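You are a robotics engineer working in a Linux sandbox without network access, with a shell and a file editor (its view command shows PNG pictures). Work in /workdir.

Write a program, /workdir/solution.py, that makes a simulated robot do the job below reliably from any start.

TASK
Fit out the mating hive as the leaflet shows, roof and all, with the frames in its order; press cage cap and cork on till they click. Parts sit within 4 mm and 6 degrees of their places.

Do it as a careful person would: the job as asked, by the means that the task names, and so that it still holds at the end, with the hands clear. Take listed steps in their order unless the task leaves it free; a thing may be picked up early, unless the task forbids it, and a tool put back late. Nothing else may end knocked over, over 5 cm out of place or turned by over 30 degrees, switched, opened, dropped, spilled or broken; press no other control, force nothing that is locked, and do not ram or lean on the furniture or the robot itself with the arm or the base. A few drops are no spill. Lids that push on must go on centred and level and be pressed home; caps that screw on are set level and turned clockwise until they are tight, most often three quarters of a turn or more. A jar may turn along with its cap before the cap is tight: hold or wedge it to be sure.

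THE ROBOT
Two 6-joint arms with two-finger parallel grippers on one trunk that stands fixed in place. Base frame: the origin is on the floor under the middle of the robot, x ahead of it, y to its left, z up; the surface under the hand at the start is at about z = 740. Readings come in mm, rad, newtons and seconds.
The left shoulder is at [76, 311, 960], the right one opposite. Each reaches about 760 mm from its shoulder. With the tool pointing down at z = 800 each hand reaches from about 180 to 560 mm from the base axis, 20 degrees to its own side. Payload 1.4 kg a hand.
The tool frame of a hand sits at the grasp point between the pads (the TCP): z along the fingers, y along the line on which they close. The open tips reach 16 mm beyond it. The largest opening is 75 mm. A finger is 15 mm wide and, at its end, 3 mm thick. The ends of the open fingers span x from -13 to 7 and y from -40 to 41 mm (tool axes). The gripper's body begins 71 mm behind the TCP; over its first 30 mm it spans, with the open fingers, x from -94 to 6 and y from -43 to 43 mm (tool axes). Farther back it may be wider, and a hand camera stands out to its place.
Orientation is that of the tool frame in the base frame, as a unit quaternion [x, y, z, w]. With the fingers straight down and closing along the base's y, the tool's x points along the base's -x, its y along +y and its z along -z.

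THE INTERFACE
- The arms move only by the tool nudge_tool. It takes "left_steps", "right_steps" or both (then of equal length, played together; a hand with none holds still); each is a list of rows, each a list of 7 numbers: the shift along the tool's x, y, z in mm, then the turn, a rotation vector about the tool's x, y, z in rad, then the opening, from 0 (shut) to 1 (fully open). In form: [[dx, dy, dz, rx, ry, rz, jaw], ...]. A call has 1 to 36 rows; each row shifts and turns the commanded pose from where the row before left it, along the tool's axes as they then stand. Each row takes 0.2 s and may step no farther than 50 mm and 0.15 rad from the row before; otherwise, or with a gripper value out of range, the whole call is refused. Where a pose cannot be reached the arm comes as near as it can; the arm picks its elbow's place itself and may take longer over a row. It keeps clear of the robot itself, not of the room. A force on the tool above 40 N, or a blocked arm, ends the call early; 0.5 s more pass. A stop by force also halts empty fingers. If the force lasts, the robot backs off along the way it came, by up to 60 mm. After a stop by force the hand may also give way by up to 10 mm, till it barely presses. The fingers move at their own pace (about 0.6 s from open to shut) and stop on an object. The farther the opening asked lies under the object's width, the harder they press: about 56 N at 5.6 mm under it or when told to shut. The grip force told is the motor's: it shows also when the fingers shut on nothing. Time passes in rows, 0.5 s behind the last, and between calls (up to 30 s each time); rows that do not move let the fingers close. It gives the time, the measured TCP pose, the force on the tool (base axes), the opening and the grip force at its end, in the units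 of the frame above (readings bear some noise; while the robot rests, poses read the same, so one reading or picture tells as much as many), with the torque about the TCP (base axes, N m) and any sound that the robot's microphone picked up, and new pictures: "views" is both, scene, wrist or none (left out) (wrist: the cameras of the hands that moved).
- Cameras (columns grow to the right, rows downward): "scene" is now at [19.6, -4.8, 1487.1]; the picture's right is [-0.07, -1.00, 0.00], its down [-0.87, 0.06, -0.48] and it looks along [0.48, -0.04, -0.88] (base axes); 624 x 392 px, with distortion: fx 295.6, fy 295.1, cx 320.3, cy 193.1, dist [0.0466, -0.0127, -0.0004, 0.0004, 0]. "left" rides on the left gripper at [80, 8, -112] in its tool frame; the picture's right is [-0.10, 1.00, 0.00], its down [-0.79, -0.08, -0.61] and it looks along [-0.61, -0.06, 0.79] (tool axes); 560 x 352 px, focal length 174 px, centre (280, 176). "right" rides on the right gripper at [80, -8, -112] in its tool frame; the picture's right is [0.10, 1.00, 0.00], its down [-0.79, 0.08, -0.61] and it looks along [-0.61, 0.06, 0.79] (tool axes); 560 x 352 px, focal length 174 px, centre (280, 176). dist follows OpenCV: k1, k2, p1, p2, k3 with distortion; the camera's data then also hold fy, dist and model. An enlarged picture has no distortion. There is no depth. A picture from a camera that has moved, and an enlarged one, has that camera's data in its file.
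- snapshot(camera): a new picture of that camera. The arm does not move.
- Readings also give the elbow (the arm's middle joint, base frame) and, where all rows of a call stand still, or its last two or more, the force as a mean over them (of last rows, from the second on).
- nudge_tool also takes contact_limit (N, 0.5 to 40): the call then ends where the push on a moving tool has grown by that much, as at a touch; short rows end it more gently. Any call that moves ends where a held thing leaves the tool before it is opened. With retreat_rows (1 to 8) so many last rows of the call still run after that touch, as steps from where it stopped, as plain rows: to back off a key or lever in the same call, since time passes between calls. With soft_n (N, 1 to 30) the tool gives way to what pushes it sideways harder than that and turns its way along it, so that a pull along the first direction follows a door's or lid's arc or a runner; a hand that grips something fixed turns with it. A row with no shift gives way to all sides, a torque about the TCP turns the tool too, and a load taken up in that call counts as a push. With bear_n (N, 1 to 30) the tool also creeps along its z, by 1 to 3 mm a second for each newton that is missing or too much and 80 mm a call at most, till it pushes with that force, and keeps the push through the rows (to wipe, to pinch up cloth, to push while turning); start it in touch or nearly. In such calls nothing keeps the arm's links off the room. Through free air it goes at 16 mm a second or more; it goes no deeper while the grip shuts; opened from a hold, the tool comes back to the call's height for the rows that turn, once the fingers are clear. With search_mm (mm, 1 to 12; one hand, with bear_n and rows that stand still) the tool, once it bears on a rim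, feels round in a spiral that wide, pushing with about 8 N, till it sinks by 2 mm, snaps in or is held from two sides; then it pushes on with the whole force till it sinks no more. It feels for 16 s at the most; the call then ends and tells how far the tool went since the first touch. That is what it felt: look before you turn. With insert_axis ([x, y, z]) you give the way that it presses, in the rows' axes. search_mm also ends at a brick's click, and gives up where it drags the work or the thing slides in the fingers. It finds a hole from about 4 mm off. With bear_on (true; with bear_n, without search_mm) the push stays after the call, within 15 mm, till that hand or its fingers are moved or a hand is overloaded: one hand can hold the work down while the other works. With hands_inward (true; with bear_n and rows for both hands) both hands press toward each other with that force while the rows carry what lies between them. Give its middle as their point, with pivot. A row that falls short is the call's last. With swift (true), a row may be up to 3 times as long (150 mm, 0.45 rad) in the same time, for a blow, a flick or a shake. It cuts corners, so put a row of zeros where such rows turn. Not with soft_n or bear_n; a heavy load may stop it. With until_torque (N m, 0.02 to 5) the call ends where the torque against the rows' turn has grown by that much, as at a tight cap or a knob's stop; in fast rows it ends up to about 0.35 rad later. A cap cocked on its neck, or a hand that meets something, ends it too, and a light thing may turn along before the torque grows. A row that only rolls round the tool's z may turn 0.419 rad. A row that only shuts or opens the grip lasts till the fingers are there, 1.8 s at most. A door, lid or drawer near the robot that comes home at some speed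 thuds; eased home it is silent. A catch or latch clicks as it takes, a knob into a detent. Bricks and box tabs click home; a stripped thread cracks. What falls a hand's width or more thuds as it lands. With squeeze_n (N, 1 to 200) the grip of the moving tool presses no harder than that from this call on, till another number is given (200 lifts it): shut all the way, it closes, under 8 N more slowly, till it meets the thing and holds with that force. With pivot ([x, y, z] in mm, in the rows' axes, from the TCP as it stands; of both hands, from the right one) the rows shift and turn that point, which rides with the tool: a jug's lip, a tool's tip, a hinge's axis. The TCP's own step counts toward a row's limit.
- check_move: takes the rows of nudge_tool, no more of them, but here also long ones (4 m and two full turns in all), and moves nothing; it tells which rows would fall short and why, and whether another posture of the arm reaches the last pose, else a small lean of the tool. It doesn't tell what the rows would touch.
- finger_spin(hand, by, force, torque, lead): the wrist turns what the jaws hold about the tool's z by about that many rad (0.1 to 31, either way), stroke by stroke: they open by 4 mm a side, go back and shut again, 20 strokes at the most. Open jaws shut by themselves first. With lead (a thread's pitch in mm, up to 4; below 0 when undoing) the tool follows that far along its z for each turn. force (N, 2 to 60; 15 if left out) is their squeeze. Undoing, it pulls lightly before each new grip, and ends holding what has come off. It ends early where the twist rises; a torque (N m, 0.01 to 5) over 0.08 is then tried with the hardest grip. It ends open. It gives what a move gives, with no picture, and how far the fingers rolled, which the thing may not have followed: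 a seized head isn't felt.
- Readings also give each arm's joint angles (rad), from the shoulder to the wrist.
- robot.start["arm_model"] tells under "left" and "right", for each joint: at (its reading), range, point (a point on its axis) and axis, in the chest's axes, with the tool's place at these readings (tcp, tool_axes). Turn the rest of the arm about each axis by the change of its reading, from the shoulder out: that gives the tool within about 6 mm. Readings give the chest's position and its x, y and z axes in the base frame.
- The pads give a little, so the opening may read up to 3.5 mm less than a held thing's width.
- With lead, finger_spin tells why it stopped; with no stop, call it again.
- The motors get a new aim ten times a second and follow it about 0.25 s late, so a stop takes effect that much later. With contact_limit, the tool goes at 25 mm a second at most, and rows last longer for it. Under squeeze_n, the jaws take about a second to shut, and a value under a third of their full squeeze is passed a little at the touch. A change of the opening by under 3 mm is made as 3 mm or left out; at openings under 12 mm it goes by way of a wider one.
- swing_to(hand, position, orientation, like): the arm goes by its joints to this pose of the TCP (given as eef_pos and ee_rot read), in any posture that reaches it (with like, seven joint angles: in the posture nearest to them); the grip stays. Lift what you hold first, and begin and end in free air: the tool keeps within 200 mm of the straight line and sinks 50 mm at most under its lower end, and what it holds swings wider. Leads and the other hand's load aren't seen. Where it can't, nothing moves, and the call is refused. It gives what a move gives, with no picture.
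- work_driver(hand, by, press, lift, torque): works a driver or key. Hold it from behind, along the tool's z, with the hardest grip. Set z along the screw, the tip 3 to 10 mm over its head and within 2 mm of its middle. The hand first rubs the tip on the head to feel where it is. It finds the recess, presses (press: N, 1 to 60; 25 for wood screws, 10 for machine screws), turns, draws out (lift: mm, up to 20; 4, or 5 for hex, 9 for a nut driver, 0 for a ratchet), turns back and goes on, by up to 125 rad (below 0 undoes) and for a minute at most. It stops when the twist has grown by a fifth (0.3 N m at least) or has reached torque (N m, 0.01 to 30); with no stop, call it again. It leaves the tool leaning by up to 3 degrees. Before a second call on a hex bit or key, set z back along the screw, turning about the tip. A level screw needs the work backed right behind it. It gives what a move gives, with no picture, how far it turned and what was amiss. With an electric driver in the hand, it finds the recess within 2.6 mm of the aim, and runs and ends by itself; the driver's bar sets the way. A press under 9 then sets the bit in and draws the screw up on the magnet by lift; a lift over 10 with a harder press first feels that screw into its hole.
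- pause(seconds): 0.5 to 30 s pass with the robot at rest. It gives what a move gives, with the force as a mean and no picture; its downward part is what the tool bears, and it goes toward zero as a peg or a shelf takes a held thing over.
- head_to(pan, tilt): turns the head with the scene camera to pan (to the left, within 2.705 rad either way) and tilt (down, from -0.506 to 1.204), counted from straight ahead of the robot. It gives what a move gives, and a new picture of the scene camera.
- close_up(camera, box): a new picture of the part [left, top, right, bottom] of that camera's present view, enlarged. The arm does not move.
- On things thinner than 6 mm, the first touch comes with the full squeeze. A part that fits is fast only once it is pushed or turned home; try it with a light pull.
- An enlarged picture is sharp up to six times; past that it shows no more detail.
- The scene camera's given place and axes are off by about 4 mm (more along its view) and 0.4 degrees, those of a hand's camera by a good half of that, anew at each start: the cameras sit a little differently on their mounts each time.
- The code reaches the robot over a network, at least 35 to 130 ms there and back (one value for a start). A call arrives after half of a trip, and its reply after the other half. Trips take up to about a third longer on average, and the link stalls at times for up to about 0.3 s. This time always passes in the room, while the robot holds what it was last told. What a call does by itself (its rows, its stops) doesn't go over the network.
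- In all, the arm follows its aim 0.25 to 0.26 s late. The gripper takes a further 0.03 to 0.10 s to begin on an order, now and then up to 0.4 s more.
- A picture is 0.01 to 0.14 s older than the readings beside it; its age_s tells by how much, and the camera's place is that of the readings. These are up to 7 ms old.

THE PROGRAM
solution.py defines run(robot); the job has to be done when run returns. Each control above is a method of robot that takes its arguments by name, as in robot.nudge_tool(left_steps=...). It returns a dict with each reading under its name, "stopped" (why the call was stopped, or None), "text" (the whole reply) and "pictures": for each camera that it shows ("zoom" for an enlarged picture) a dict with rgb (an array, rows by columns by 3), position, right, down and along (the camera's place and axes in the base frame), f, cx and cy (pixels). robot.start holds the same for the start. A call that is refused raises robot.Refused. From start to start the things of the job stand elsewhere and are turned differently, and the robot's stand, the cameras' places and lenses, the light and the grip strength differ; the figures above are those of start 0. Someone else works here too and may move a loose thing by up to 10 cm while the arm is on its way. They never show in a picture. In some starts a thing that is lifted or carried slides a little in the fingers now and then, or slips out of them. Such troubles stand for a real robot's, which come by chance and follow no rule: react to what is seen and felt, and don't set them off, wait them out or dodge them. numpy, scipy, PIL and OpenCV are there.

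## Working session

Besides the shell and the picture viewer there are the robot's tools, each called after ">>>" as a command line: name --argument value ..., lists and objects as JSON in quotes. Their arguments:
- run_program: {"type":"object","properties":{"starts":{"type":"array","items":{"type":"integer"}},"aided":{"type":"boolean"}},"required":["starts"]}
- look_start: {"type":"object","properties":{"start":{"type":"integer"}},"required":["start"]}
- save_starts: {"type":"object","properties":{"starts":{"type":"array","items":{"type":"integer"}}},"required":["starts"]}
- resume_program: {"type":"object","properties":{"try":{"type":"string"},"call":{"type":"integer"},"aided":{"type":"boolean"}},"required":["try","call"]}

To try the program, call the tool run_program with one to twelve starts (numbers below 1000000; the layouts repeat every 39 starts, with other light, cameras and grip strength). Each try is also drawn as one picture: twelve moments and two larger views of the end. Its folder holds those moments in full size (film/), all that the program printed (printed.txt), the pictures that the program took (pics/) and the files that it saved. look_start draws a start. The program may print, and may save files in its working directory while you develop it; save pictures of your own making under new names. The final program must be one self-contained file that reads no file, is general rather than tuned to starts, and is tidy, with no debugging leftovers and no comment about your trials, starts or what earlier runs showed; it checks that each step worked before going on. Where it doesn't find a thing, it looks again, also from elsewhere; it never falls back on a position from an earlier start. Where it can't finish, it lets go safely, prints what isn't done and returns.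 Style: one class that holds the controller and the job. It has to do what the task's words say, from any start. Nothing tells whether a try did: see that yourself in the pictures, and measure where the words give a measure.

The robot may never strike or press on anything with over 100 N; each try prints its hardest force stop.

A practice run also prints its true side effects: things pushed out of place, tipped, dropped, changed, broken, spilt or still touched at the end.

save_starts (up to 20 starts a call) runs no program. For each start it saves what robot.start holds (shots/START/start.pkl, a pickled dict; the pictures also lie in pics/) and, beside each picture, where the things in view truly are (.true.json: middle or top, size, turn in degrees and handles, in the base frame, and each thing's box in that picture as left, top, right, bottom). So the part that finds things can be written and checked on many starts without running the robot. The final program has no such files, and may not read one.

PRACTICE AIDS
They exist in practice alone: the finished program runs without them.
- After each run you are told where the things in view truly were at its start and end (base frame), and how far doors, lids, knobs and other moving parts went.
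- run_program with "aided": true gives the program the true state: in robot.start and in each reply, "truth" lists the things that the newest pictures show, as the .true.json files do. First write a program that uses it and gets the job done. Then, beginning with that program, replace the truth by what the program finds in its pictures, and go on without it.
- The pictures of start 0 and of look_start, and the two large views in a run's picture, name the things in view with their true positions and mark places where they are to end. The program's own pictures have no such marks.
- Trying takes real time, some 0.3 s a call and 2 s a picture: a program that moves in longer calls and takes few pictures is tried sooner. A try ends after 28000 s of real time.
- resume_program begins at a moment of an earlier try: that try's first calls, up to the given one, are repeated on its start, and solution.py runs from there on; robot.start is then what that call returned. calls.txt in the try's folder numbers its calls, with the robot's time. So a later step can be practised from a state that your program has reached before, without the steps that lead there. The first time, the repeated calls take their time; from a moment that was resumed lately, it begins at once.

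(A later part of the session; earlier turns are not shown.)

```bash
cd /workdir; cat src/30_shapes.py src/35_steps.py
```

```text
# ---------------------------------------------------------------- shapes of the things
# A shape is a list of convex pieces. Its origin lies in the middle of its foot.

# Lightness and two hues of a face that looks up, counted from the table's; then how much each varies.
COLOURS = {
    "table": (0, 0, 0, 0.22, 0.035, 0.04), "yellow": (0.45, -0.18, 0.13, 0.33, 0.05, 0.09),
    "wood": (0.45, -0.09, -0.05, 0.22, 0.035, 0.045), "ply": (0.46, -0.14, -0.1, 0.22, 0.035, 0.04),
    "oak": (0.22, -0.03, 0.01, 0.25, 0.04, 0.05), "dark": (-0.45, 0.01, -0.1, 0.3, 0.07, 0.08),
    "comb": (-0.5, 0, 0.15, 0.4, 0.1, 0.12), "green": (0, -0.8, -0.25, 0.4, 0.2, 0.07),
    "white": (0.7, -0.28, -0.29, 0.33, 0.04, 0.05), "red": (-0.1, 0.63, -0.01, 0.22, 0.22, 0.11),
    "cork": (0.43, -0.08, -0.04, 0.17, 0.035, 0.045), "steel": (0.33, -0.21, -0.22, 0.42, 0.09, 0.11),
    "zinc": (0.32, -0.32, -0.33, 0.25, 0.04, 0.05), "paper": (0.7, -0.26, -0.26, 0.3, 0.04, 0.05),
    "lemon": (0.5, -0.16, 0.35, 0.16, 0.05, 0.12), "orange": (0.17, 0.42, 0.29, 0.16, 0.13, 0.13),
    "brown": (-0.38, 0.03, -0.05, 0.22, 0.05, 0.06), "black": (-1.0, -0.05, -0.1, 0.55, 0.15, 0.15)}
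SIDE_SHADE = np.array([-0.45, 0.07, 0.09])
PAINT = {name: number for number, name in enumerate(COLOURS)}


def piece(corners, colour):
    corners = np.array(corners, float)
    equations = ConvexHull(corners).equations
    planes = equations[np.unique(equations.round(4) + 0.0, axis=0, return_index=True)[1]]
    touches = np.abs(corners @ planes[:, :3].T + planes[:, 3]) < 0.01
    edges = [(corners[i], corners[j], *planes[touches[i] & touches[j], :3][:2])
             for i in range(len(corners)) for j in range(i) if (touches[i] & touches[j]).sum() > 1]
    low, high = corners.min(0), corners.max(0)
    return Record(corners=corners, planes=planes, edges=np.array(edges), paint=PAINT[colour],
                  middle=(low + high) / 2, half=(high - low) / 2, round=len(corners) > 16)


def block(xs, ys, zs, colour):
    return [piece(list(product(*[(-v, v) if np.isscalar(v) else v for v in (xs, ys)], zs)), colour)]


def pair(xs, ys, zs, colour, axis):
    """A block and its mirror image across an axis."""
    first = block(xs, ys, zs, colour)
    return first + [piece(first[0].corners * (1 - 2 * axis), colour)]


def drum(rings, colour):
    angles = np.arange(20) * 18 * DEG
    return [piece([(r * np.cos(a), r * np.sin(a), z) for z, r in rings for a in angles], colour)]


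def sheet(xs, ys, zs, hole_xs, hole_ys, colour):
    """A board with a square hole."""
    return (block((xs[0], hole_xs[0]), ys, zs, colour) + block((hole_xs[1], xs[1]), ys, zs, colour)
            + block(hole_xs, (ys[0], hole_ys[0]), zs, colour) + block(hole_xs, (hole_ys[1], ys[1]), zs, colour))


def comb_frame(label):
    return (block(9.5, 73, (84, 94), "wood") + block(9.5, 53, (0, 8), "wood") + block(7, 53, (8, 84), "comb")
            + pair(9.5, (53, 59), (0, 84), "wood", Y) + block(9, 34.5, (94, 94.1), label))


def shape(pieces):
    corners = np.concatenate([p.corners for p in pieces])
    low, high = corners.min(0), corners.max(0)
    return Record(pieces=pieces, edges=np.concatenate([p.edges for p in pieces]),
                  hull=corners[ConvexHull(corners).vertices], middle=(low + high) / 2, half=(high - low) / 2,
                  middles=np.array([p.middle for p in pieces]), halves=np.array([p.half for p in pieces]),
                  round=np.array([p.round for p in pieces]))


TEETH = [(x - 5.5, x + 5.5) for x in -97.7 + 35.1 * np.arange(5)] + [(101, 104.6)]
CAGE_SLOT, CORK_HOLE, PLY = (-27.5, -38.4), (75.0, 38.6), 6.0

SHAPES = {name: shape(pieces) for name, pieces in {
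    "box": (block(119, 80, (16, 28), "yellow") + block(46, 80, (0, 6), "oak")
            + pair((46, 119), 80, (0, 16), "yellow", X) + pair((104.6, 119), 80, (28, 135), "yellow", X)
            + pair(104.6, (74.5, 80), (121, 135), "yellow", Y) + block(104.6, (65.5, 80), (28, 121), "yellow")
            + block(104.6, (-80, -65.5), (39, 121), "yellow") + pair((30, 104.6), (-80, -65.5), (28, 39), "yellow", X)
            + pair((34, 48), (-89, -86.5), (19, 62.5), "oak", X) + pair((41.4, 48), (-86.5, -80), (19, 62.5), "oak", X)
            + [tooth for xs in TEETH for tooth in pair(xs, (65.8, 74.5), (121, 129), "steel", Y)]),
    "guard": (block(40, (-4, 0), (0, 56), "steel") + block(6, (-26, -4), (38, 56), "steel")
              + [piece([(x + 4.2 * np.cos(a), y, 8 + 4.2 * np.sin(a)) for a in np.arange(0.5, 8) * np.pi / 4
                        for y in (-4.1, 0.1)], "black") for x in range(-24, 25, 12)]),
    "landing board": block(45, 39.5, (0, 9), "wood") + block(7, (-37, -23), (9, 26), "wood"),
    "foundation frame": comb_frame("lemon"),
    "brood frame": comb_frame("brown"),
    "honey frame": comb_frame("orange"),
    "feeder": (pair((19.5, 23), 58, (0, 94), "green", X) + pair(19.5, (54.5, 58), (0, 94), "green", Y)
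               + pair(23, (58, 73), (84, 94), "green", Y) + block(19.5, 54.5, (0, 3), "green")),
    "float": block(17, 52, (0, 7.5), "oak") + drum([(7.5, 5.7), (84, 5.7)], "wood"),
    "crown board": (pair(119, (72.5, 80), (PLY, 30), "wood", Y) + pair((111.5, 119), 72.5, (PLY, 30), "wood", X)
                    + block(111.5, 5.5, (PLY, 28), "wood")
                    + sheet((-119, 119), (-80, 0), (0, PLY), CAGE_SLOT[0] + np.array([-6.5, 6.5]),
                            CAGE_SLOT[1] + np.array([-17.8, 17.8]), "ply")
                    + sheet((-119, 119), (0, 80), (0, PLY), CORK_HOLE[0] + np.array([-12.5, 12.5]),
                            CORK_HOLE[1] + np.array([-12.5, 12.5]), "ply")),
    "cage": block(6, 17, (0, 56), "white") + block(9, 20, (56, 65), "white") + drum([(65, 5.7), (73, 5.7)], "white"),
    "cap": drum([(0, 9.5), (12, 9.5)], "red"),
    "cork": drum([(0, 12), (8, 12)], "cork") + drum([(8, 17.9), (22, 17.9), (24, 16.6)], "cork"),
    "roof": (block(129, 90, (0, 42), "yellow") + block(129.5, 90.5, (42, 45), "zinc")
             + block(59, 8.5, (45, 66), "wood")),
    "rack": (block(125, 74, (0, 6), "dark") + pair(125, (63, 74), (84, 94), "dark", Y)
             + pair((115, 125), (63, 74), (6, 84), "dark", X) + pair((115, 125), (-74, -63), (6, 84), "dark", X)),
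    "parts block": (block(50, 45, (0, 24), "dark") + block(41, (19, 25), (24, 24.1), "black")
                    + block(18.5, (-26.5, -13), (24, 24.1), "black")),
    "leaflet": [piece([(x, *corner) for x in (-210, 210) for corner in ((0, 0), (0, 297), (239, 121))], "paper")],
    "apron": block(60, (-200, -80), (0, 100), "table"),
    "hand": (block((-95, 15), 48, (-110, -50), "dark") + block((-40, 10), 30, (-50, 16), "dark")
             + block((0, 105), 28, (-140, -95), "dark") + block((-90, 0), 45, (-280, -110), "dark")),
    "berth": block(205, 165, (0, 100), "table"),
    "heap": block(90, 90, (-300, 0), "dark"),
    "robot": (block((-200, 196), 416, (872, 888), "dark") + pair((-20, 140), (220, 380), (888, 1000), "dark", Y)
              + block((-80, 70), 70, (888, 1600), "dark") + block((-200, 160), 440, (820, 888), "dark")),
}.items()}
FRAMES = ("foundation frame", "honey frame", "brood frame")
SHAPES |= {kind + " top": shape([part for part in SHAPES[kind].pieces if part.middle[2] > 84]) for kind in FRAMES}

SYMMETRY = {"box": 1, "guard": 1, "landing board": 1, "crown board": 1, "leaflet": 1, "parts block": 1, "cap": 24, "cork": 24}


def likenesses(kind):
    """The turns about its own upright axis that leave a thing as it was."""
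    count = SYMMETRY.get(kind, 2)
    return spin(Z, np.arange(count) * 2 * np.pi / count)


def nearest(kind, at, other):
    """Of the poses in which a thing looks the same, the one that is turned most like another pose."""
    alike = at @ likenesses(kind)
    return alike[np.linalg.norm(turn_of(alike @ inverse(other)), axis=1).argmin()]


def full_turn(kind, at):
    """The least turn about the upright that leaves a thing in a pose as it was."""
    return 2 * np.pi / (len(likenesses(kind)) if abs(at[2, 2]) > 0.99 else 1)


def resting(kind, up):
    """A thing on the table with one of its own directions pointing up."""
    at = pose(turn=unit(np.cross(up, Z) + 1e-6 * X) * np.arccos(np.clip(up[2], -1, 1)))
    at[:3, 3] = -carry(at, SHAPES[kind].middle) * [1, 1, 0]
    at[2, 3] = TABLE - carry(at, SHAPES[kind].hull)[:, 2].min()
    return at


def unlike(kind, ups, angle):
    """A thing on the table in those of some attitudes that differ from each other by an angle or more."""
    kept = []
    for up in ups:
        if all((carry(likenesses(kind), up) @ other).max() < np.cos(angle) for other in kept):
            kept.append(up)
    return [resting(kind, up) for up in kept]


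@cache
def rests_of(kind):
    """The ways in which a thing lies firmly on the table; it usually stands, and is set down, in the first."""
    form, lean = SHAPES[kind], {"guard": 60, "leaflet": -26.8}.get(kind, 0) * DEG
    masses = form.halves.prod(1)
    rocking = carry(spin(Z, np.arange(8) * 45 * DEG) @ spin(X, 13 * DEG), Z)

    def height(ups):
        return ((masses @ form.middles / masses.sum() - form.hull) @ ups.T).max(0)

    ups = sorted(-ConvexHull(form.hull).equations[:, :3], key=height)
    firm = [up for up in ups if height(rocking @ resting(kind, up)[:3, :3]).min() > height(up)]
    return unlike(kind, [carry(spin(X, -lean), Z), *firm], 15 * DEG)


def leanings(kind):
    """Attitudes all round, for a thing that lies propped on others."""
    return unlike(kind, unit(np.random.default_rng(0).normal(size=(600, 3))), 22 * DEG)


def lies_firmly(thing):
    ups = carry(likenesses(thing.kind), thing.at[2, :3])
    return max((ups @ rest[2, :3]).max() for rest in rests_of(thing.kind)) > np.cos(1.5 * DEG)


def body(kind, at, name=None):
    return Record(kind=kind, name=name or kind, shape=SHAPES[kind], at=at, base=None)


def among(thing, others):
    return any(thing is other for other in others)


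def is_small(thing):
    return np.linalg.norm(thing.shape.half) < 75


def middle_of(thing):
    return carry(thing.at, thing.shape.middle)


def corners_of(thing):
    return carry(thing.at, thing.shape.hull)


# ---------------------------------------------------------------- the leaflet's steps

def step(name, base, place, way, gates, push=4, kind=None, sag=0, lag=5.5, play=4.5, guide=None):
    """A part and its seat on a base.

    way lists offsets from the seat, from where the part is let go outward. At a gate, given by its number
    on the way, a point of the part is about to enter something: the base, or first a guide. An offset may also
    hold a turn (degrees) about that point. push (N) brings the part home. A part that stays behind its aim by
    more than lag has caught on something. It may seem to sit beside its seat by play, which is small for
    the parts that nothing holds in place.
    """
    rows, point = np.array([np.r_[row, np.zeros(6 - len(row))] for row in way]), gates[min(gates)]
    mouth = rows[min(gates), :3]
    return Record(name=name, kind=kind or name, base=base, seat=pose(place, sag * DEG * X), gates=gates, push=push,
                  way=pose(place + rows[:, :3] + point, rows[:, 3:] * DEG) @ pose(-point), lag=lag, play=play,
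                  guide=guide, outward=np.sign(mouth) * (np.abs(mouth) == np.abs(mouth).max()), depth=np.abs(mouth).max())


def upward(*heights):
    return np.outer(heights, Z)


def frame_step(name, x, **options):
    return step(name, "box", (x, 0, 37), upward(0, 18, 103, 116), {1: 84 * Z, 2: 0 * Z}, **options)


CLICKING_PUSH = 25
STEPS = [
    # Their slots are tight, so these two go in by one corner, which finds the slot's walls before they are squared.
    step("landing board", "box", (0, -80.5, 6.4),
         [(0, 0, 0), (0.5, -30, 0.7), (2.5, -37, 1.5, 0, 0, 4), (-2.5, -37.5, 5.5, -12, 0, 4), (-2.5, -37.5, -3, -12, 0, 4),
          (-2.5, -48, -3, -12, 0, 4), (-2.5, -58, 0, -6, 0, 2), (0, -60, 24)], {5: 39.5 * Y + 9 * Z}, 5, sag=1.2, play=2.6),
    # The fingers that pick the guard up leave it leaning in the mouth of its guides; its handle takes it home.
    step("guard", "box", (0, -81, 26),
         [(0, 1.7, 27, 14, 0, 0), (0.5, 1.7, 30.5, 14, 0, 0), (3, 1.7, 35, 14, 9, 0), (-3.5, 1.7, 35.5, 14, 9, 0),
          (-3.5, 1.7, 48, 14, 9, 0), (-5, -10, 55, 14, 6, 0), (-5, -28, 63, 14, 3, 0)], {4: 0 * Z}, 10, lag=7.5),
    frame_step("foundation frame", -80.2),
    frame_step("brood frame", -45.8),
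    frame_step("second brood frame", -9.3, kind="brood frame"),
    frame_step("honey frame", 25.1),
    frame_step("feeder", 75, play=3),
    step("float", "feeder", (0, 0, 3.5), upward(9, 98, 112), {1: 0 * Z}, 0),
    step("crown board", "box", (0, 0, 135), upward(0, 6, 25), {1: 0 * Z}, 0, play=2.4),
    step("cage", "crown board", (*CAGE_SLOT, PLY - 56), upward(8, 63, 96), {1: 0 * Z}),
    step("cork", "crown board", (*CORK_HOLE, PLY - 8), upward(0, 15, 48), {1: 0 * Z}, CLICKING_PUSH, lag=6.3),
    step("cap", "cage", (0, 0, 65), upward(0, 15, 40), {1: 0 * Z}, CLICKING_PUSH, lag=6.3),
    step("roof", "box", (0, 0, 127), upward(0, 15, 45, 60), {1: 0 * Z, 2: 0 * Z}, guide="crown board")]
SEATS = {part.name: part.seat for part in STEPS}
RECHECKS = {"float": STEPS[2:7], "cap": STEPS[8:9], "roof": STEPS[:2]}  # what is looked over again after a step


def way_home(part):
    """The way of a part that has already passed its last gate."""
    return np.array([part.seat, *part.way[1:min(part.gates) + 1]])


def off_seat(kind, at, seat):
    """How a part lies off its seat, in the seat's axes: the shift of its middle, and its turn."""
    turns, middle = turn_of(inverse(seat @ likenesses(kind)) @ at), SHAPES[kind].middle
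    best = np.linalg.norm(turns, axis=1).argmin()
    return carry(inverse(seat) @ at, middle) - middle, turns[best] * [1, 1, len(turns) < 3]
```

```bash
cd /workdir; for d in runs/02[6-9]* runs/03*; do s=${d##*start}; echo "$d layout $((s%39)): $(grep -hE 'fitted out|Not fitted' $d/printed.txt | tail -1 | cut -c1-100)"; done; cat tools/ev.sh tools/lg.sh; cat dev/hooks.py
```

```text
runs/026_start19 layout 19: 
runs/026_start20 layout 20: 
runs/026_start25 layout 25: The hive is fitted out.
runs/026_start29 layout 29: 
runs/027_start2 layout 2: Not fitted: cap, roof.
runs/027_start20 layout 20: Not fitted: guard, foundation frame, brood frame, second brood frame, honey frame, feeder, float, cr
runs/027_start29 layout 29: Not fitted: guard, foundation frame, brood frame, second brood frame, honey frame, feeder, float, cr
runs/027_start7 layout 7: The hive is fitted out.
runs/028_start2 layout 2: The hive is fitted out.
runs/028_start20 layout 20: Not fitted: float, crown board, cage, cork, cap, roof.
runs/028_start29 layout 29: Not fitted: second brood frame, honey frame, feeder, float, crown board, cage, cork, cap, roof.
runs/028_start9 layout 9: Not fitted: landing board, guard, foundation frame, brood frame, second brood frame, honey frame, fe
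runs/029_start0 layout 0: 
runs/029_start20 layout 20: 
runs/029_start29 layout 29: Not fitted: cap, roof.
runs/029_start9 layout 9: Not fitted: guard, foundation frame, brood frame, second brood frame, honey frame, feeder, float, cr
runs/030_start0 layout 0: Not fitted: guard, foundation frame, brood frame, second brood frame, honey frame, feeder, float, cr
runs/030_start13 layout 13: Not fitted: guard, foundation frame, brood frame, second brood frame, honey frame, feeder, float, cr
runs/030_start20 layout 20: The hive is fitted out.
runs/030_start21 layout 21: Not fitted: cork, cap, roof.
runs/030_start28 layout 28: The hive is fitted out.
runs/030_start4 layout 4: Not fitted: guard, foundation frame, brood frame, second brood frame, honey frame, feeder, float, cr
runs/030_start5 layout 5: Not fitted: landing board.
runs/030_start9 layout 9: Not fitted: cork, cap, roof.
runs/031_start53 layout 14: The hive is fitted out.
runs/031_start54 layout 15: The hive is fitted out.
runs/031_start62 layout 23: The hive is fitted out.
runs/031_start63 layout 24: The hive is fitted out.
runs/031_start64 layout 25: The hive is fitted out.
runs/031_start65 layout 26: The hive is fitted out.
runs/031_start70 layout 31: The hive is fitted out.
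runs/031_start74 layout 35: The hive is fitted out.
runs/032_start78 layout 0: The hive is fitted out.
runs/032_start81 layout 3: The hive is fitted out.
runs/032_start82 layout 4: Not fitted: guard, foundation frame, brood frame, second brood frame, honey frame, feeder, float, cr
runs/032_start83 layout 5: Not fitted: landing board, guard, foundation frame, brood frame, second brood frame, honey frame, fe
runs/032_start87 layout 9: Not fitted: landing board, guard, foundation frame, brood frame, second brood frame, honey frame, fe
runs/032_start91 layout 13: The hive is fitted out.
runs/032_start94 layout 16: Not fitted: landing board, guard, foundation frame, brood frame, second brood frame, honey frame, fe
runs/032_start99 layout 21: The hive is fitted out.
#!/bin/bash
# main events only
awk -F'|' -v a=${2:-0} -v b=${3:-99999} '$1+0>=a && $1+0<=b' runs/$1/log.txt | grep -E "TROUBLE|RESULT|DRAG|SHOVE|shoved|STOP|  ! |Error|real|refind" | sed -E 's/ +/ /g; s/; the commanded pose is now the measured one//g' | cut -c1-${W:-130}
#!/bin/bash
# lg.sh run from to : condensed log between call numbers
awk -F'|' -v a=${2:-0} -v b=${3:-99999} '$1+0>=a && $1+0<=b' runs/$1/log.txt | grep -v "  seek" | sed -E 's/ ; box [0-9.]+ err.*//; s/ +/ /g; s/the commanded pose is now the measured one//g' | cut -c1-${W:-150}
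import pickle, time, traceback, json
np.set_printoptions(precision=1,suppress=True,linewidth=200)
KIND={'hive box':'box','mouse guard':'guard','frame feeder':'feeder','feeder float':'float','queen cage':'cage','cage cap':'cap','feed cork':'cork','hive roof':'roof','frame rack':'rack'}
def dd(A,B): return np.r_[B[:3,3]-A[:3,3],turn_of(B@inverse(A))/DEG]
def V(v,p=1): return '['+' '.join(('%.*f'%(p,x)).replace('-0.0','0').replace('.0','') if p else '%d'%round(x) for x in v)+']'
class Dev(HiveFitter):
    def __init__(s,robot):
        s.f=open('log.txt','w'); s.log=[]; s.t=0; s.n=0; s.truth=[]; s.t0=time.time(); s.looks=[]; s.np=0; s.alltruth={}
        super().__init__(robot)
    def say(s,*a): print('%d|%.0f'%(s.n,s.t),*a,file=s.f,flush=True)
    def state(s):
        return dict(things={n:(t.kind,t.at,t.base) for n,t in s.things.items()},ground=s.ground,lost=dict(s.lost),clicked=set(s.clicked),head=s.head and Record(**{**vars(s.head),'image':None}),
            arms={h:{**vars(a),'held':a.held and a.held.name,'lens':None,'origin':a.origin} for h,a in s.arms.items()},n=s.n,t=s.t)
    def restore(s,S):
        s.things={n:Record(**{**vars(body(k,at,n)),'base':b}) for n,(k,at,b) in S['things'].items()}; s.ground,s.clicked,s.head,s.n,s.lost=S['ground'],S['clicked'],S['head'],S['n'],S.get('lost',{})
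        for h,a in S['arms'].items(): vars(s.arms[h]).update({**a,'lens':s.arms[h].lens,'held':a['held'] and s.things[a['held']]})
    def order(s,control,**k):
        s.n+=1
        try: r=super().order(control,**k)
        except RuntimeError: s.n-=1; raise
        s.t=r.get('time_s',s.t); s.reply=r
        extra=[l for l in r.get('text','').split('\n') if l and not l.startswith(('time_s','left_','right_','chest','head pan','left joints','right joints','stops so far'))]
        if r.get('stopped') or (extra and control not in('snapshot','close_up','head_to')): s.say('   !',control,r.get('stopped'),extra)
        if r.get('truth') is not None and r.get('pictures'):
            s.truth=[t for t in s.truth or [] if k.get('camera')=='scene' and all(t['name']!=u['name'] for u in r['truth'])]*(s.log[-1][1] in('snapshot','close_up') if s.log else 0)+r['truth']
            for t in s.truth: s.alltruth[t['name']+(str(np.round(np.array(t['centre'])/15)) if t['name']=='brood frame' else '')]=t
        s.log.append((s.n,control,{h:(a.aim,a.q,a.opening,a.held and a.held.name,a.sag,a.slack,r.get(h+'_contact_force'),r.get(h+'_ft_torque')) for h,a in s.arms.items()},s.t))
        return r
    def force(s,arm): return V(s.reply.get(arm.hand+'_contact_force',[0]),0)
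    def true_rel(s,thing,truth=None):
        "estimate minus truth of a thing's middle, relative to the box where it is seen"
        def T(th):
            c=[t for t in truth or s.truth or [] if KIND.get(t['name'],t['name'])==th.kind]
            return min(c,key=lambda t:np.linalg.norm(t['centre']-middle_of(th))) if c else None
        t=T(thing)
        if not t: return ''
        e=middle_of(thing)-t['centre']; b=s.things.get('box'); tb=b and T(b); out='err'+V(e); tilt=np.arccos(thing.at[2,2].clip(-1,1))/DEG
        if t['tilt'] or tilt>2: out+=' tilt %s/%.0f'%(t['tilt'],tilt)
        if tb and thing is not b:
            eb=middle_of(b)-tb['centre']; loc=(np.array(t['centre'])-tb['centre'])@spin(Z,tb['yaw']*DEG)[:3,:3]+b.shape.middle-thing.shape.middle
            if np.linalg.norm(loc[:2])<150: out='rel'+V((e-eb)@b.at[:3,:3])+out[out.index(']')+1:]+' TRUE%s y%.0f'%(V(loc),wrap((t['yaw']-tb['yaw'])*DEG)/DEG)
        return out
    def interpret(s,views,carrier=None,unsure=None,loose=False,guesses=(),depth=2.5):
        pre=s.state(); r=super().interpret(views,carrier,unsure,loose,guesses,depth)
        s.looks.append(dict(n=s.n,hand=carrier and carrier.hand,pre=pre,post=s.state(),unsure=unsure and unsure.name,loose=loose,guesses=guesses,views=[Record(**{**vars(v),'image':None}) for v in r.views],truth=s.truth))
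        if not carrier: s.say('  head %.2f %s %.2f %s'%(support(r),unsure.name[:5],support(r,unsure),s.true_rel(unsure)))
        return r
    def look(s,arm,focus=None,with_head=False,**k):
        e0=tool_of(arm); g0=arm.grip if arm.held else None; s.truth=[]
        r=super().look(arm,focus,with_head,**k); ch=[t for t in [arm.held,k.get('unsure')] if t]
        s.say('  look',arm.hand[0],V(dd(e0,tool_of(arm))[:3]),'' if g0 is None else 'grip'+V(dd(pose(),inverse(arm.grip)@g0),0),'%.2f'%support(r),'st%.2f'%s.stereo(arm,tool_of(arm)) if with_head and arm.held else '',' ; '.join('%s %.2f %s'%(t.name[:5],support(r,t),s.true_rel(t)) for t in ch))
        return r
    def settle(s,arm,goal,point,weights,within,tries=5):
        m0=correction(arm,goal,point,weights).miss; n=s.n; super().settle(arm,goal,point,weights,within,tries)
        if s.n>n: s.say('  settle %.1f>%.1f/%d'%(m0,correction(arm,goal,point,weights).miss,s.n-n))
    def pinch(s,thing,move):
        s.say('PINCH',thing.name,move.hand,'cost %.1f'%move.cost,'open',V(move.openings,0),'tool',V(move.tool[:3,3],0),'z',V((thing.at@move.tool)[:3,2]*10,0),'at',V(middle_of(thing),0))
        try: return super().pinch(thing,move)
        finally: s.say('  opening',s.arms[move.hand].opening)
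    def feed(s,arm,at,point,lag=5.5):
        ok=super().feed(arm,at,point,lag); s.say('  feed','%.1f'%ok,V(dd(at,arm.held.at)),s.force(arm)); return ok
    def press(s,arm,force,till):
        a=tool_of(arm); super().press(arm,force,till); s.say('  press',V(dd(a,tool_of(arm))),s.force(arm),s.heard)
    def click_home(s,arm,part): s.say('  click_home',clicked(s.heard)); super().click_home(arm,part)
    def show(s,arm,near,base): s.say('  show'); super().show(arm,near,base)
    def edge_away(s,arm): r=super().edge_away(arm); s.say('  ! edge_away',r); return r
    def drag(s,thing,route): s.say('DRAG',thing.name,V(dd(route[0],route[-1]),0)); super().drag(thing,route)
    def shove(s,thing,st): s.say('SHOVE',thing.name,st.hand,'bearing'*int(st.bearing),V(middle_of(body(thing.kind,st.poses[-1]))-middle_of(thing),0),V(dd(thing.at,st.poses[-1])[5:],0)); a=thing.at; m=middle_of(thing); super().shove(thing,st); s.say('  shoved',V(middle_of(thing)-m,0),V(dd(a,thing.at)[5:],0))
    def move_to_stop(s,thing,m): s.say('STOP',thing.name,V(m.join[0,:3,3],0)); super().move_to_stop(thing,m)
    def refind(s,thing,views,reach): a=thing.at; c=super().refind(thing,views,reach); s.say('  refind',thing.name,'%.2f'%c,V(dd(a,thing.at),0),s.true_rel(thing)); return c
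    def inspect(s,part,arm=None):
        ok=super().inspect(part,arm); sh,tu=off_seat(part.kind,s.things[part.name].at,s.things[part.base].at@part.seat); s.say('RESULT',part.name,ok,V(sh),V(tu/DEG)); return ok
    def seek(s,names,views,least,*a):
        had=set(s.things); d=super().seek(names,views,least,*a); T=list(s.alltruth.values())
        new=[t for n,t in s.things.items() if n not in had]
        if new or d: s.say('  seek',' ; '.join('%s%s %.2f %s'%('?'*any(t is o for o in d),t.name[:9],credit(t.proof),s.true_rel(t,T)) for t in new+d))
        return d
    def survey(s):
        s.say('SURVEY'); first=not s.head; ok=super().survey()
        if first: s.leaf()
        return ok
    def leaf(s):
        if 'leaflet' in s.things:
            p=s.order('close_up',camera='scene',box=box_around(s.head,corners_of(s.things['leaflet']),2,6))['pictures']['zoom']; cv2.imwrite('leaf.png',p['rgb'][...,::-1])
    def persist(s,action):
        def logged():
            pickle.dump(s.state(),open('state%d.pkl'%s.n,'wb'))
            try: return action()
            except RuntimeError as e: s.say('TROUBLE',e); raise
        return super().persist(logged)
    def close(s):
        pickle.dump(dict(log=s.log,looks=s.looks),open('data.pkl','wb')); pickle.dump(s.alltruth,open('alltruth.pkl','wb')); s.say('real %.0f cpu %.0f'%(time.time()-s.t0,time.process_time()))
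def main(robot,job):
    d=Dev(robot)
    try: job(d)
    except Exception: d.say(traceback.format_exc()); print('CRASH',traceback.format_exc()[-300:])
    finally: d.close()
```

```bash
cd /workdir; cat src/62_slide.py src/77_slide.py
```

```text
# ---------------------------------------------------------------- sliding things over the table

RUBS = {"box": 6.0, "rack": 3.5, "roof": 2.5}  # the force (N) that it takes
BEARING = 6.0  # the force (N) with which the fingers bear on a thing to draw it along
PUSHER = np.concatenate([np.linspace(tip, root, 12) for tip, root in (  # balls that stand for the shut fingers
    ((3, 0, 13, 3), (-1, 0, -21, 9)), ((-3, 0, 13, 3), (-20, 0, -21, 12)), ((-9, 0, 7, 4), (-39, 0, -21, 9)))])
STRIDE, STRIDES_A_STAGE, STAGES = 2.5, 8, 6
FINGER_ERRORS = pose([(0, 0, 0), (2, 2, -3), (-2, -2, 1)])
SHOVABLE = ("guard", "landing board", "roof", "crown board")


def wrench_at(points, forces):
    return np.concatenate(np.broadcast_arrays(forces, np.cross(points, forces)), -1)


def drag_loads(kind, poses, points):
    """The wrench (base axes) that a hand must give at each of some points to slide a thing through poses."""
    feet = carry(poses, SHAPES[kind].hull)
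    rubs = RUBS[kind] * unit(np.gradient(feet, axis=0)) * [1, 1, 0]
    twisting = np.cross(feet - points[:, None], rubs).mean(1) * Z
    return wrench_at(points, rubs.mean(1)) + np.c_[0 * twisting, twisting]


def choose_stroke(kind, route, obstacles):
    """The hold that takes a thing farthest along a route; None if there is none."""
    grasps = grasps_of(kind)
    for count in np.unique(np.ceil(len(route) * np.array([0.1, 0.2, 0.3, 0.4, 0.5, 0.65, 0.8, 1])).astype(int).clip(2))[::-1]:
        way = route[:count]
        hold = best_hold(grasps, way, obstacles, rough_costs(grasps, [way[::-1]])[0])
        if hold:
            return hold
    return None


def touch(form, at, tools):
    """Where the shut fingers come nearest to a thing: the gap, the point, and the direction in which they would press."""
    each, balls = np.arange(len(tools)), carry(tools, PUSHER[:, :3])
    local = np.float32((balls - at[..., None, :3, 3]) @ at[..., :3, :3])[:, :, None]
    toward = local.clip(*np.float32([form.middles - form.halves, form.middles + form.halves])) - local
    toward = toward.reshape(len(tools), len(PUSHER) * len(form.pieces), 3)
    apart = np.sqrt(np.einsum("nkj,nkj->nk", toward, toward)) - np.repeat(PUSHER[:, 3], len(form.pieces))
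    nearest = apart.argmin(1)
    toward = (at[..., :3, :3] @ toward[each, nearest, :, None])[..., 0]
    return apart[each, nearest], balls[each, nearest // len(form.pieces)] + toward, unit(toward)


def shoved(thing, tools, directions):
    """The poses of a thing at each stage of level strokes against its side; NaN once the fingers ride over or under it."""
    form, at, poses = thing.shape, np.tile(thing.at, (len(tools), 1, 1)), []
    gyration, tools = 0.55 * np.linalg.norm(form.half[:2] if thing.at[2, 2] > 0.9 else form.half), tools.copy()
    for _ in range(STAGES * STRIDES_A_STAGE):
        tools[:, :3, 3] += STRIDE * directions
        some = np.flatnonzero(np.isfinite(at[:, 0, 3]))
        gap, point, normal = touch(form, at[some], tools[some])
        some, gap, point, normal = (column[gap < 0] for column in (some, gap, point, normal))
        middle = carry(at[some], form.middle)
        lever = np.cross(Z, point - middle) / gyration
        sticking = directions[some] - lever * ((lever * directions[some]).sum(1) / (1 + (lever ** 2).sum(1)))[:, None]
        facing, wanted = (np.arctan2(v[:, 1], v[:, 0]) for v in (normal, sticking))
        angle = facing + wrap(wanted - facing).clip(-0.4, 0.4)
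        force = np.c_[np.cos(angle), np.sin(angle), 0 * angle]
        twist = 0.7 * (lever * force).sum(1)
        amount = -gap / ((force + lever * twist[:, None]) * normal).sum(1).clip(0.2)
        at[some] = pose(middle + amount[:, None] * force, np.outer(amount * twist / gyration, Z)) @ pose(-middle) @ at[some]
        at[some[(normal[:, 2] < -0.55) | (normal[:, 2] > 0.25)]] = np.nan
        poses.append(at.copy())
    return np.array(poses[STRIDES_A_STAGE - 1::STRIDES_A_STAGE])


def lowered(thing, tools):
    """Tool poses moved down till the shut fingers meet a thing."""
    for _ in range(8):
        tools = pose(np.outer(touch(thing.shape, thing.at, tools)[0].clip(max=20), -Z)) @ tools
    return tools


def drawn(thing, tools, directions):
    """The poses of a thing at each stage of strokes that bear on it; NaN where the fingers would slip or tip it."""
    gap, point, normal = touch(thing.shape, thing.at, lowered(thing, pose(5 * Z) @ tools))
    corners = corners_of(thing)
    feet = corners[corners[:, 2] < TABLE + 4, None, :2] + list(product((-6, 6), repeat=2))
    footing = ConvexHull(feet.reshape(-1, 2)).equations
    force = 0.6 * directions - Z
    holds = (gap < 1) & ((unit(force) * normal).sum(1) > 0.85) & (normal[:, 2] < -0.6)
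    for foot in (point, point + (point[:, 2:] - TABLE) * force):
        holds &= (foot[:, :2] @ footing[:, :2].T + footing[:, 2]).max(1) < 0
    lengths = STRIDE * STRIDES_A_STAGE * np.arange(1, STAGES + 1)
    return pose(np.multiply.outer(lengths, np.where(holds[:, None], directions, np.nan))) @ thing.at


def random_strokes(thing, bearing, dice):
    """Level strokes of the shut fingers on a thing or against it: tool poses, shifts, kinds, what each does, and its cost."""
    corners, count = corners_of(thing), 20000
    tips = dice.uniform(corners.min(0) + [-20, -20, 4], corners.max(0) + [20, 20, 8], (count, 3))
    azimuths, tilts, rolls = dice.uniform((0, 0, -1.8), (2 * np.pi, 1, 1.8), (count, 3)).T
    tools = pose(tips, np.outer(azimuths, Z)) @ spin(Y, np.pi - 75 * DEG * tilts ** 0.6) @ spin(Z, rolls) @ pose(-14.5 * Z)
    tools = tools[np.abs(gaps(carry_balls(tools, PUSHER), [thing]).min(1) - 9) < 3]
    tools = lowered(thing, tools) if bearing else tools
    balls = carry_balls(pose(6 * Z * bearing) @ tools[:, None] @ BACKING, hand_balls("left", 0))
    clear = np.minimum(gaps(balls, [thing], 6.0).min((1, 2)) - 1, over_table(balls[:, 0]) - 6 * bearing)
    tools = np.repeat(tools[clear > 2][:4000 // len(thing.shape.pieces)], 2, axis=0)
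    turns = dice.uniform(-1, 1, len(tools)) * (np.pi if bearing else 1.3)
    directions = unit((spin(Z, turns)[:, :3, :3] @ touch(thing.shape, thing.at, tools)[2][..., None])[..., 0] * [1, 1, 0])
    directions = carry(spin(Z, turns), X) if bearing else directions
    outcomes = np.array([(drawn if bearing else shoved)(thing, tools @ error, directions) for error in FINGER_ERRORS])
    stages, some = np.nonzero(np.abs(np.diff(outcomes[0], axis=0, prepend=[0 * tools + thing.at])).max((-1, -2)) > 0.05)
    ends, lengths = outcomes[:, stages, some], STRIDE * STRIDES_A_STAGE * (stages + 1)
    spreads = np.linalg.norm(np.ptp(carry(ends, thing.shape.hull), axis=0), axis=-1).max(-1)
    columns = (tools[some], lengths[:, None] * directions[some], np.full(len(some), bearing), ends[0] @ inverse(thing.at),
               3 + 3 * bearing + lengths / 60 + spreads / 6)
    return [column[spreads < 40] for column in columns]


@cache
def strokes_of(kind, up):
    """Strokes for a thing that rests with one of its directions pointing up."""
    thing, dice = body(kind, resting(kind, unit(np.array(up)))), np.random.default_rng(0)
    thing.shape = shape([part for part in thing.shape.pieces if part.paint != PAINT["black"]])
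    batches = [random_strokes(thing, bearing, dice) for bearing in [True] * 6 + [False] * 12 * (kind in SHOVABLE)]
    columns = [np.concatenate(column) for column in zip(*batches)]
    tools, shifts, bearing, changes, costs = (column[np.argsort(columns[-1])] for column in columns)
    return Record(kind=kind, rest=thing.at, tools=tools, shifts=shifts, bearing=bearing, changes=changes, costs=costs, alike=1)


def strokes_from(strokes, place, hand):
    """The numbers of the strokes that a hand reaches on a thing at a place, and what each costs there."""
    wrists = strokes.tools[:, :3, 3] - strokes.tools[:, :3, :3] @ WRIST_TO_TCP
    some = np.flatnonzero(np.linalg.norm(wrists - carry(inverse(place), shoulder(hand)), axis=1) < 605)
    some = some[::len(some) // 25000 + 1]
    some = some[solve(hand, place @ strokes.tools[some])[1] > 0.04]
    rooms = np.min([solve(hand, place @ pose(k * strokes.shifts[some]) @ strokes.tools[some])[1] for k in (0, 1)], axis=0)
    return some[rooms > 0.04], (strokes.costs[some] + 10 * (0.25 - rooms).clip(0))[rooms > 0.04]


def clear_stroke(strokes, place, hand, numbers, obstacles):
    """The first of some strokes on a thing at a place that keeps clear of all else; None if none does."""
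    shares = np.linspace(0, 1, 6)
    ways = place @ pose(shares[:, None] * strokes.shifts[numbers, None]) @ strokes.tools[numbers, None]
    tools = np.concatenate([ways, ways[:, :1] @ BACKING[2:], ways[:, -1:] @ BACKING[2:]], 1)
    postures, rooms = solve(hand, tools)
    balls = np.concatenate([carry_balls(tools, hand_balls(hand, 0)), arm_balls(hand, postures)[..., 4:, :]], -2)
    margins = np.min([gaps(balls, obstacles, 8.0).min(-1), off_robot(balls) - 10, over_table(balls[..., 2 * len(FINGER):, :]),
                      150 * rooms], (0, 2))
    for number, way in zip(numbers[margins > 5], ways[margins > 5]):
        poses = place @ between(pose(), strokes.changes[number], shares) @ strokes.rest
        overlaps = (1 - gaps(carry_balls(poses, filling(strokes.kind)), obstacles, 1.0)).sum(1)
        if overlaps.max() < overlaps[0] + 2:
            return Record(hand=hand, bearing=strokes.bearing[number], way=way, poses=poses, options=strokes,
                          tool=strokes.tools[number], place=place @ strokes.changes[number])
    return None


def choose_shoves(thing, priors, obstacles, ground):
    """Chains of strokes that each bring a thing to another place, the most promising first.

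    priors tells what each grasp would cost each hand from then on.
    """
    strokes, grasps = strokes_of(thing.kind, tuple(thing.at[2, :3].round(2))), grasps_of(thing.kind)
    useful = [np.flatnonzero(row)[::row.sum() // 110 + 1] for row in np.isfinite(priors)]

    def cells_of(places):
        return np.round(places[..., :2, 3] / 25) @ [1e4, 100] + np.round(heading(places) / (24 * DEG)) % 15

    def hopes(places):
        lacks = [50 * (0.25 - solve(hand, places[:, None] @ strokes.rest @ grasps.tools[some])[1]).clip(0) + row[some]
                 for hand, some, row in zip(HANDS, useful, priors)]
        return np.concatenate(lacks, 1).min(1) + ((off_table(places[:, None, :3, 3], ground) + 110).clip(0) / 15) ** 2

    place = pose(middle_of(thing) * [1, 1, 0], heading(thing.at @ inverse(strokes.rest)) * Z)
    queue, seen, chain, spent, trials = [], {cells_of(place)}, [], 0, 0
    while True:
        for hand in HANDS:
            numbers, costs = strokes_from(strokes, place, hand)
            numbers, costs = numbers[costs.argsort()], np.sort(costs)
            places = place @ strokes.changes[numbers]
            cells, firsts, which = np.unique(cells_of(places), return_index=True, return_inverse=True)
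            for k, hope in enumerate(hopes(places[firsts])):
                some = np.flatnonzero(which == k)
                some, cost = some[::len(some) // 25 + 1], spent + costs[some].mean()
                heappush(queue, (cost + hope, cells[k], id(chain), hand, cost, chain, place, numbers[some]))
        stroke = None
        while not stroke:
            if not queue or trials > 1500:
                return
            _, cell, _, hand, spent, chain, place, numbers = heappop(queue)
            if cell not in seen:
                stroke, trials = clear_stroke(strokes, place, hand, numbers, obstacles), trials + 1
        seen.add(cell)
        chain, place, trials = [*chain, stroke], stroke.place, trials + 12
        yield chain


def lanes_of(thing, actions):
    """Bodies that stand for the room which some strokes on a thing and some moves of it take up."""
    lanes = []
    for action in actions:
        if hasattr(action, "poses"):
            lanes += [body(thing.kind, at) for at in action.poses[1::2]] + [body("hand", at) for at in action.way[::-5]]
        else:
            lanes += [body("hand", way[k] @ action.tool) for way in (action.leave, action.join) for k in (0, -1)]
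    return lanes


# ---------------------------------------------------------------- where the box and the rack should stand

CLEARING = {"roof": 40, "crown board": 25, "guard": 12, "landing board": 8, "cage": 7, "feeder": 6, "float": 5, "cap": 4, "cork": 4}
RACK_LEEWAY = 30  # how far from its place the rack may be left
HANDOVERS = {"roof": np.inf, "crown board": np.inf, "guard": 60}  # the cost of passing a thing to the other hand


def turned_about(thing):
    """Ways of a thing as it lies, were it turned all round at a handy place."""
    level = pose(middle_of(thing) * [-1, -1, 0]) @ thing.at
    return pose((400, 300, 0), np.outer(np.arange(12) * 30 * DEG, Z))[:, None] @ np.array([level, level])


def getting_costs(thing):
    """What it would cost each hand to get each grasp of a thing, be it by way of a stop."""
    grasps = grasps_of(thing.kind)
    farther = np.linalg.norm([middle_of(thing) - shoulder(hand) for hand in HANDS], axis=1)
    handover = np.where(farther > farther.min() + 40, HANDOVERS.get(thing.kind, 14), 0)
    pickable = np.isfinite(rough_costs(grasps, turned_about(body(thing.kind, rests_of(thing.kind)[0])))).any((0, 1))
    costs = np.minimum(rough_costs(grasps, [pose(upward(0, 30)) @ thing.at])[0],
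                       np.where(pickable, handover[:, None] + 8 + grasps.costs, np.inf))
    return np.repeat(costs.reshape(2, -1, grasps.alike).min(2), grasps.alike, axis=1)


def need(kind, way, priors, fitted):
    """A way in the box's axes, some grasps that suit it, and what each costs each hand wherever the box stands."""
    grasps, some = grasps_of(kind), np.flatnonzero(np.isfinite(priors).any(0))
    margins = gaps(carry_balls(way[0] @ grasps.tools[some], hand_balls("left", grasps.widths[some] + 9)), fitted).min(1)
    chosen = np.random.default_rng(0).permutation(np.flatnonzero(margins > 1))[:200]
    some = some[chosen]
    return Record(way=way, priors=priors[:, some] + crowding(margins[chosen]), fitted=fitted,
                  grasps=Record(tools=grasps.tools[some], widths=grasps.widths[some], costs=grasps.costs[some]))


def needs_of(things):
    """The needs of the parts that are still to be fitted or are apt to work loose."""
    needs, fitted = [], {"box": body("box", pose())}
    for part in STEPS:
        thing, base = things.get(part.name), fitted[part.base].at
        if thing and (not thing.base or part in STEPS[:2]):
            needs.append(need(part.kind, base @ part.way, getting_costs(thing), list(fitted.values())))
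        if part.name == "guard":
            anywhere = np.zeros((2, len(grasps_of(part.kind).tools)))
            needs.append(need(part.kind, way_home(part), anywhere, list(fitted.values())))
        fitted[part.name] = body(part.kind, base @ part.seat)
    return needs


def floor_gaps(kind, poses, thing):
    """How far a thing stands from the floor that another one would cover in some poses."""
    form, balls = SHAPES[kind], carry_balls(thing.at, filling(thing.kind))
    balls = balls[balls[:, 2] < TABLE + 150]
    outside = np.abs(carry(inverse(poses), balls[:, :3])[..., :2] - form.middle[:2]) - form.half[:2]
    return (np.linalg.norm(outside.clip(0), axis=-1) + outside.max(-1).clip(max=0) - balls[:, 3]).min(-1, initial=np.inf)


def smoothed(route):
    """A route with its corners rounded off."""
    fine = np.concatenate([route[:1]] + [between(a, b, np.array([0.5, 1])) for a, b in zip(route, route[1:])])
    return np.array([fine[0], *[between(a, b, 0.5) for a, b in zip(fine, fine[2:])], fine[-1]])


def off_place(kind, poses, place):
    """How far the corners of a thing in some poses lie, at most, from where they would be in another."""
    return np.linalg.norm(carry(poses, SHAPES[kind].hull) - carry(place, SHAPES[kind].hull), axis=-1).max(-1)


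def slides_of(first, things, ground, staying):
    """Poses on a grid to which the box or the rack might be slid, what it costs to get to each, and the routes.

    Most other things can be cleared away at a price, unless they are staying.
    """
    others = [thing for thing in things if thing is not first and not thing.base]
    sweepers = [first] + [thing for thing in things if thing.kind == "landing board" and thing.base == first.name]
    prices = np.array([1000 if among(thing, staying) else (CLEARING | {"box": 30}).get(thing.kind, 1000) for thing in others])
    offsets = np.stack(np.meshgrid(np.arange(-10, 6), np.arange(-9, 10), np.arange(30), indexing="ij"), -1)
    numbers = np.arange(offsets[..., 0].size).reshape(offsets.shape[:3])
    offsets, start = offsets.reshape(-1, 3), numbers[10, 9, 0]
    poses = pose(first.at[:3, 3] + offsets * [20, 20, 0], np.outer(heading(first.at) + 12 * DEG * offsets[:, 2], Z))
    apart = np.min([[floor_gaps(own.kind, poses @ inverse(first.at) @ own.at, thing) for thing in others]
                    for own in sweepers], axis=0)
    blocked, feet = apart < np.minimum(apart[:, [start]] - 1, 7), carry(poses, first.shape.hull)
    too_near = (off_table(feet, ground) > -10) | (feet[..., 0].min(1) < 225)
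    links = []
    for shift in product((-1, 0, 1), repeat=3):
        ends = np.roll(numbers, shift, (0, 1, 2)).ravel()
        lengths = 0.01 + 0.3 * np.linalg.norm(shift) + prices @ (blocked[:, ends] & ~blocked) + 1000 * too_near[ends]
        links.append(np.c_[lengths, numbers.ravel(), ends][np.abs(offsets[ends] - offsets)[:, :2].max(1) < 2])
    lengths, *pairs = np.concatenate(links).T
    totals, before = dijkstra(csr_matrix((lengths, np.array(pairs, int))), indices=start, return_predecessors=True)

    def route_to(node):
        route = [node]
        while route[0] != start:
            route.insert(0, before[route[0]])
        return Record(route=poses[route], blockers=[thing for thing, hit in zip(others, blocked[:, route].any(1)) if hit])

    return Record(poses=poses, totals=totals + 4 * (totals > 0), even=offsets.sum(1) % 2 == 0, route_to=route_to,
                  others=others, prices=prices)


def routes_near(thing, home, slides):
    """Routes for the box or the rack, with the things in their way; first those that end handily near a place."""
    off, turns = off_place(thing.kind, slides.poses, home), np.abs(heading(slides.poses @ inverse(home)))
    totals = slides.totals + off / 8 + (thing.kind == "rack") * 100 * (turns + (off > RACK_LEEWAY))
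    while totals.min() < 200:
        node = totals.argmin()
        yield slides.route_to(node)
        totals[off_place(thing.kind, slides.poses, slides.poses[node]) < (25 if thing.kind == "rack" else 65)] = np.inf


def choose_stand(things, ground, staying, poor, kept_clear=()):
    """A route for the box to where its parts can be fitted best, and the things in its way.

    Some things can't give way, and some stands have proved poor.
    """
    slides = slides_of(things["box"], things.values(), ground, staying)
    poses, others = slides.poses, slides.others
    intruding = np.any([floor_gaps("box", poses, lane) < 5 for lane in kept_clear], axis=0)
    totals = slides.totals + 2000 * intruding * (slides.totals > 0) + 500 * intruding
    totals += sum(60 * (off_place("box", poses, stand) < 70) for stand in poor)
    if not all(things[part.name].base for part in STEPS[:2]):
        totals += slides.prices.clip(max=60) @ np.array([floor_gaps("apron", poses, thing) < 0 for thing in others])
    nodes, needs = np.flatnonzero(slides.even & (totals < totals[slides.even].min() + 100)), needs_of(things)
    hopeless = 15 if kept_clear else 150

    def rough(want, nodes):
        costs = rough_costs(want.grasps, poses[nodes, None] @ want.way) + want.priors
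        return costs.min((1, 2), initial=np.inf).clip(max=hopeless)

    for want in needs:
        totals[nodes] += rough(want, nodes)
        nodes = nodes[totals[nodes] < totals[nodes].min() + 40]
    lasting, best, least = [thing for thing in others if CLEARING.get(thing.kind, 1000) > 20], None, np.inf
    for node in sorted(nodes, key=totals.__getitem__)[:80]:
        for want in needs:
            if totals[node] < least and want.way[0, 2, 3] < 60 and want.way[0, 1, 3] < -60:
                hive = [body(thing.kind, poses[node] @ thing.at) for thing in want.fitted]
                hold = best_hold(want.grasps, poses[node] @ want.way, lasting + hive, want.priors)
                totals[node] += min(hold.cost if hold else np.inf, hopeless) - rough(want, [node])[0]
        if totals[node] < least:
            best, least = node, totals[node]
    return slides.route_to(best)



    # ------------------------------------------------------------ sliding

    def drag(self, thing, route):
        """Pinches a thing and slides it along as much of a route as one hold allows."""
        stroke = choose_stroke(thing.kind, route, self.obstacles(thing) + self.riders(thing)[1:])
        if not stroke:
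            raise RuntimeError(f"no hand can slide the {thing.name}")
        arm = self.pinch(thing, stroke)
        grip = inverse(tool_of(arm)) @ thing.at
        try:
            self.glide(arm, stroke.join[1:] @ inverse(grip), 8,
                       lambda tools: drag_loads(thing.kind, tools @ grip, carry(tools, 10 * Z)))
        finally:
            at = tool_of(arm) @ grip
            self.shift(thing, pose((*at[:2, 3], TABLE), heading(at) * Z))
        self.let_go(arm, stroke.openings[1])
        self.sight(arm, thing)

    def shove(self, thing, stroke):
        """Moves a thing with a stroke of the shut fingers."""
        arm, self.at_hand = self.arms[stroke.hand], (stroke.options, stroke.tool)
        way, change = inverse(thing.at) @ stroke.way, inverse(stroke.poses[0]) @ stroke.poses[-1]
        above = pose(8 * Z * stroke.bearing)
        self.travel(arm, above @ stroke.way[0] @ BACKING[-1], 0)
        self.sight(arm, thing)
        way = thing.at @ way
        self.glide(arm, [above @ way[0] @ BACKING[1]], 8)
        self.settle(arm, above @ way[0] @ BACKING[1], 12 * Z, miss_weights(Z, 1, 15), 2, 3)
        self.glide(arm, [above @ way[0], way[0]], 5, no_loads)
        direction = unit((way[-1] - way[0])[:3, 3])
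        force = RUBS.get(thing.kind, 0.3) * direction + stroke.bearing * BEARING * (0.6 * direction - Z)
        self.glide(arm, way[1:], 6, lambda tools: wrench_at(carry(tools, 12 * Z), force))
        start, thing.at = thing.at, thing.at @ change
        self.relax(arm)
        self.glide(arm, above @ pose(-5 * direction * (not stroke.bearing)) @ tool_of(arm) @ BACKING[[0, 1, 3]])
        result = self.look(arm, with_head=True, unsure=thing, guesses=between(start, thing.at, [0.75, 0.5, 0]))
        if support(result, thing) < WELL_BORNE + 0.15:
            self.refind(thing, result.views, 70)
        if mismatch(thing.kind, thing.at, start) < mismatch(thing.kind, thing.at, start @ change):
            shun(*self.at_hand)
```

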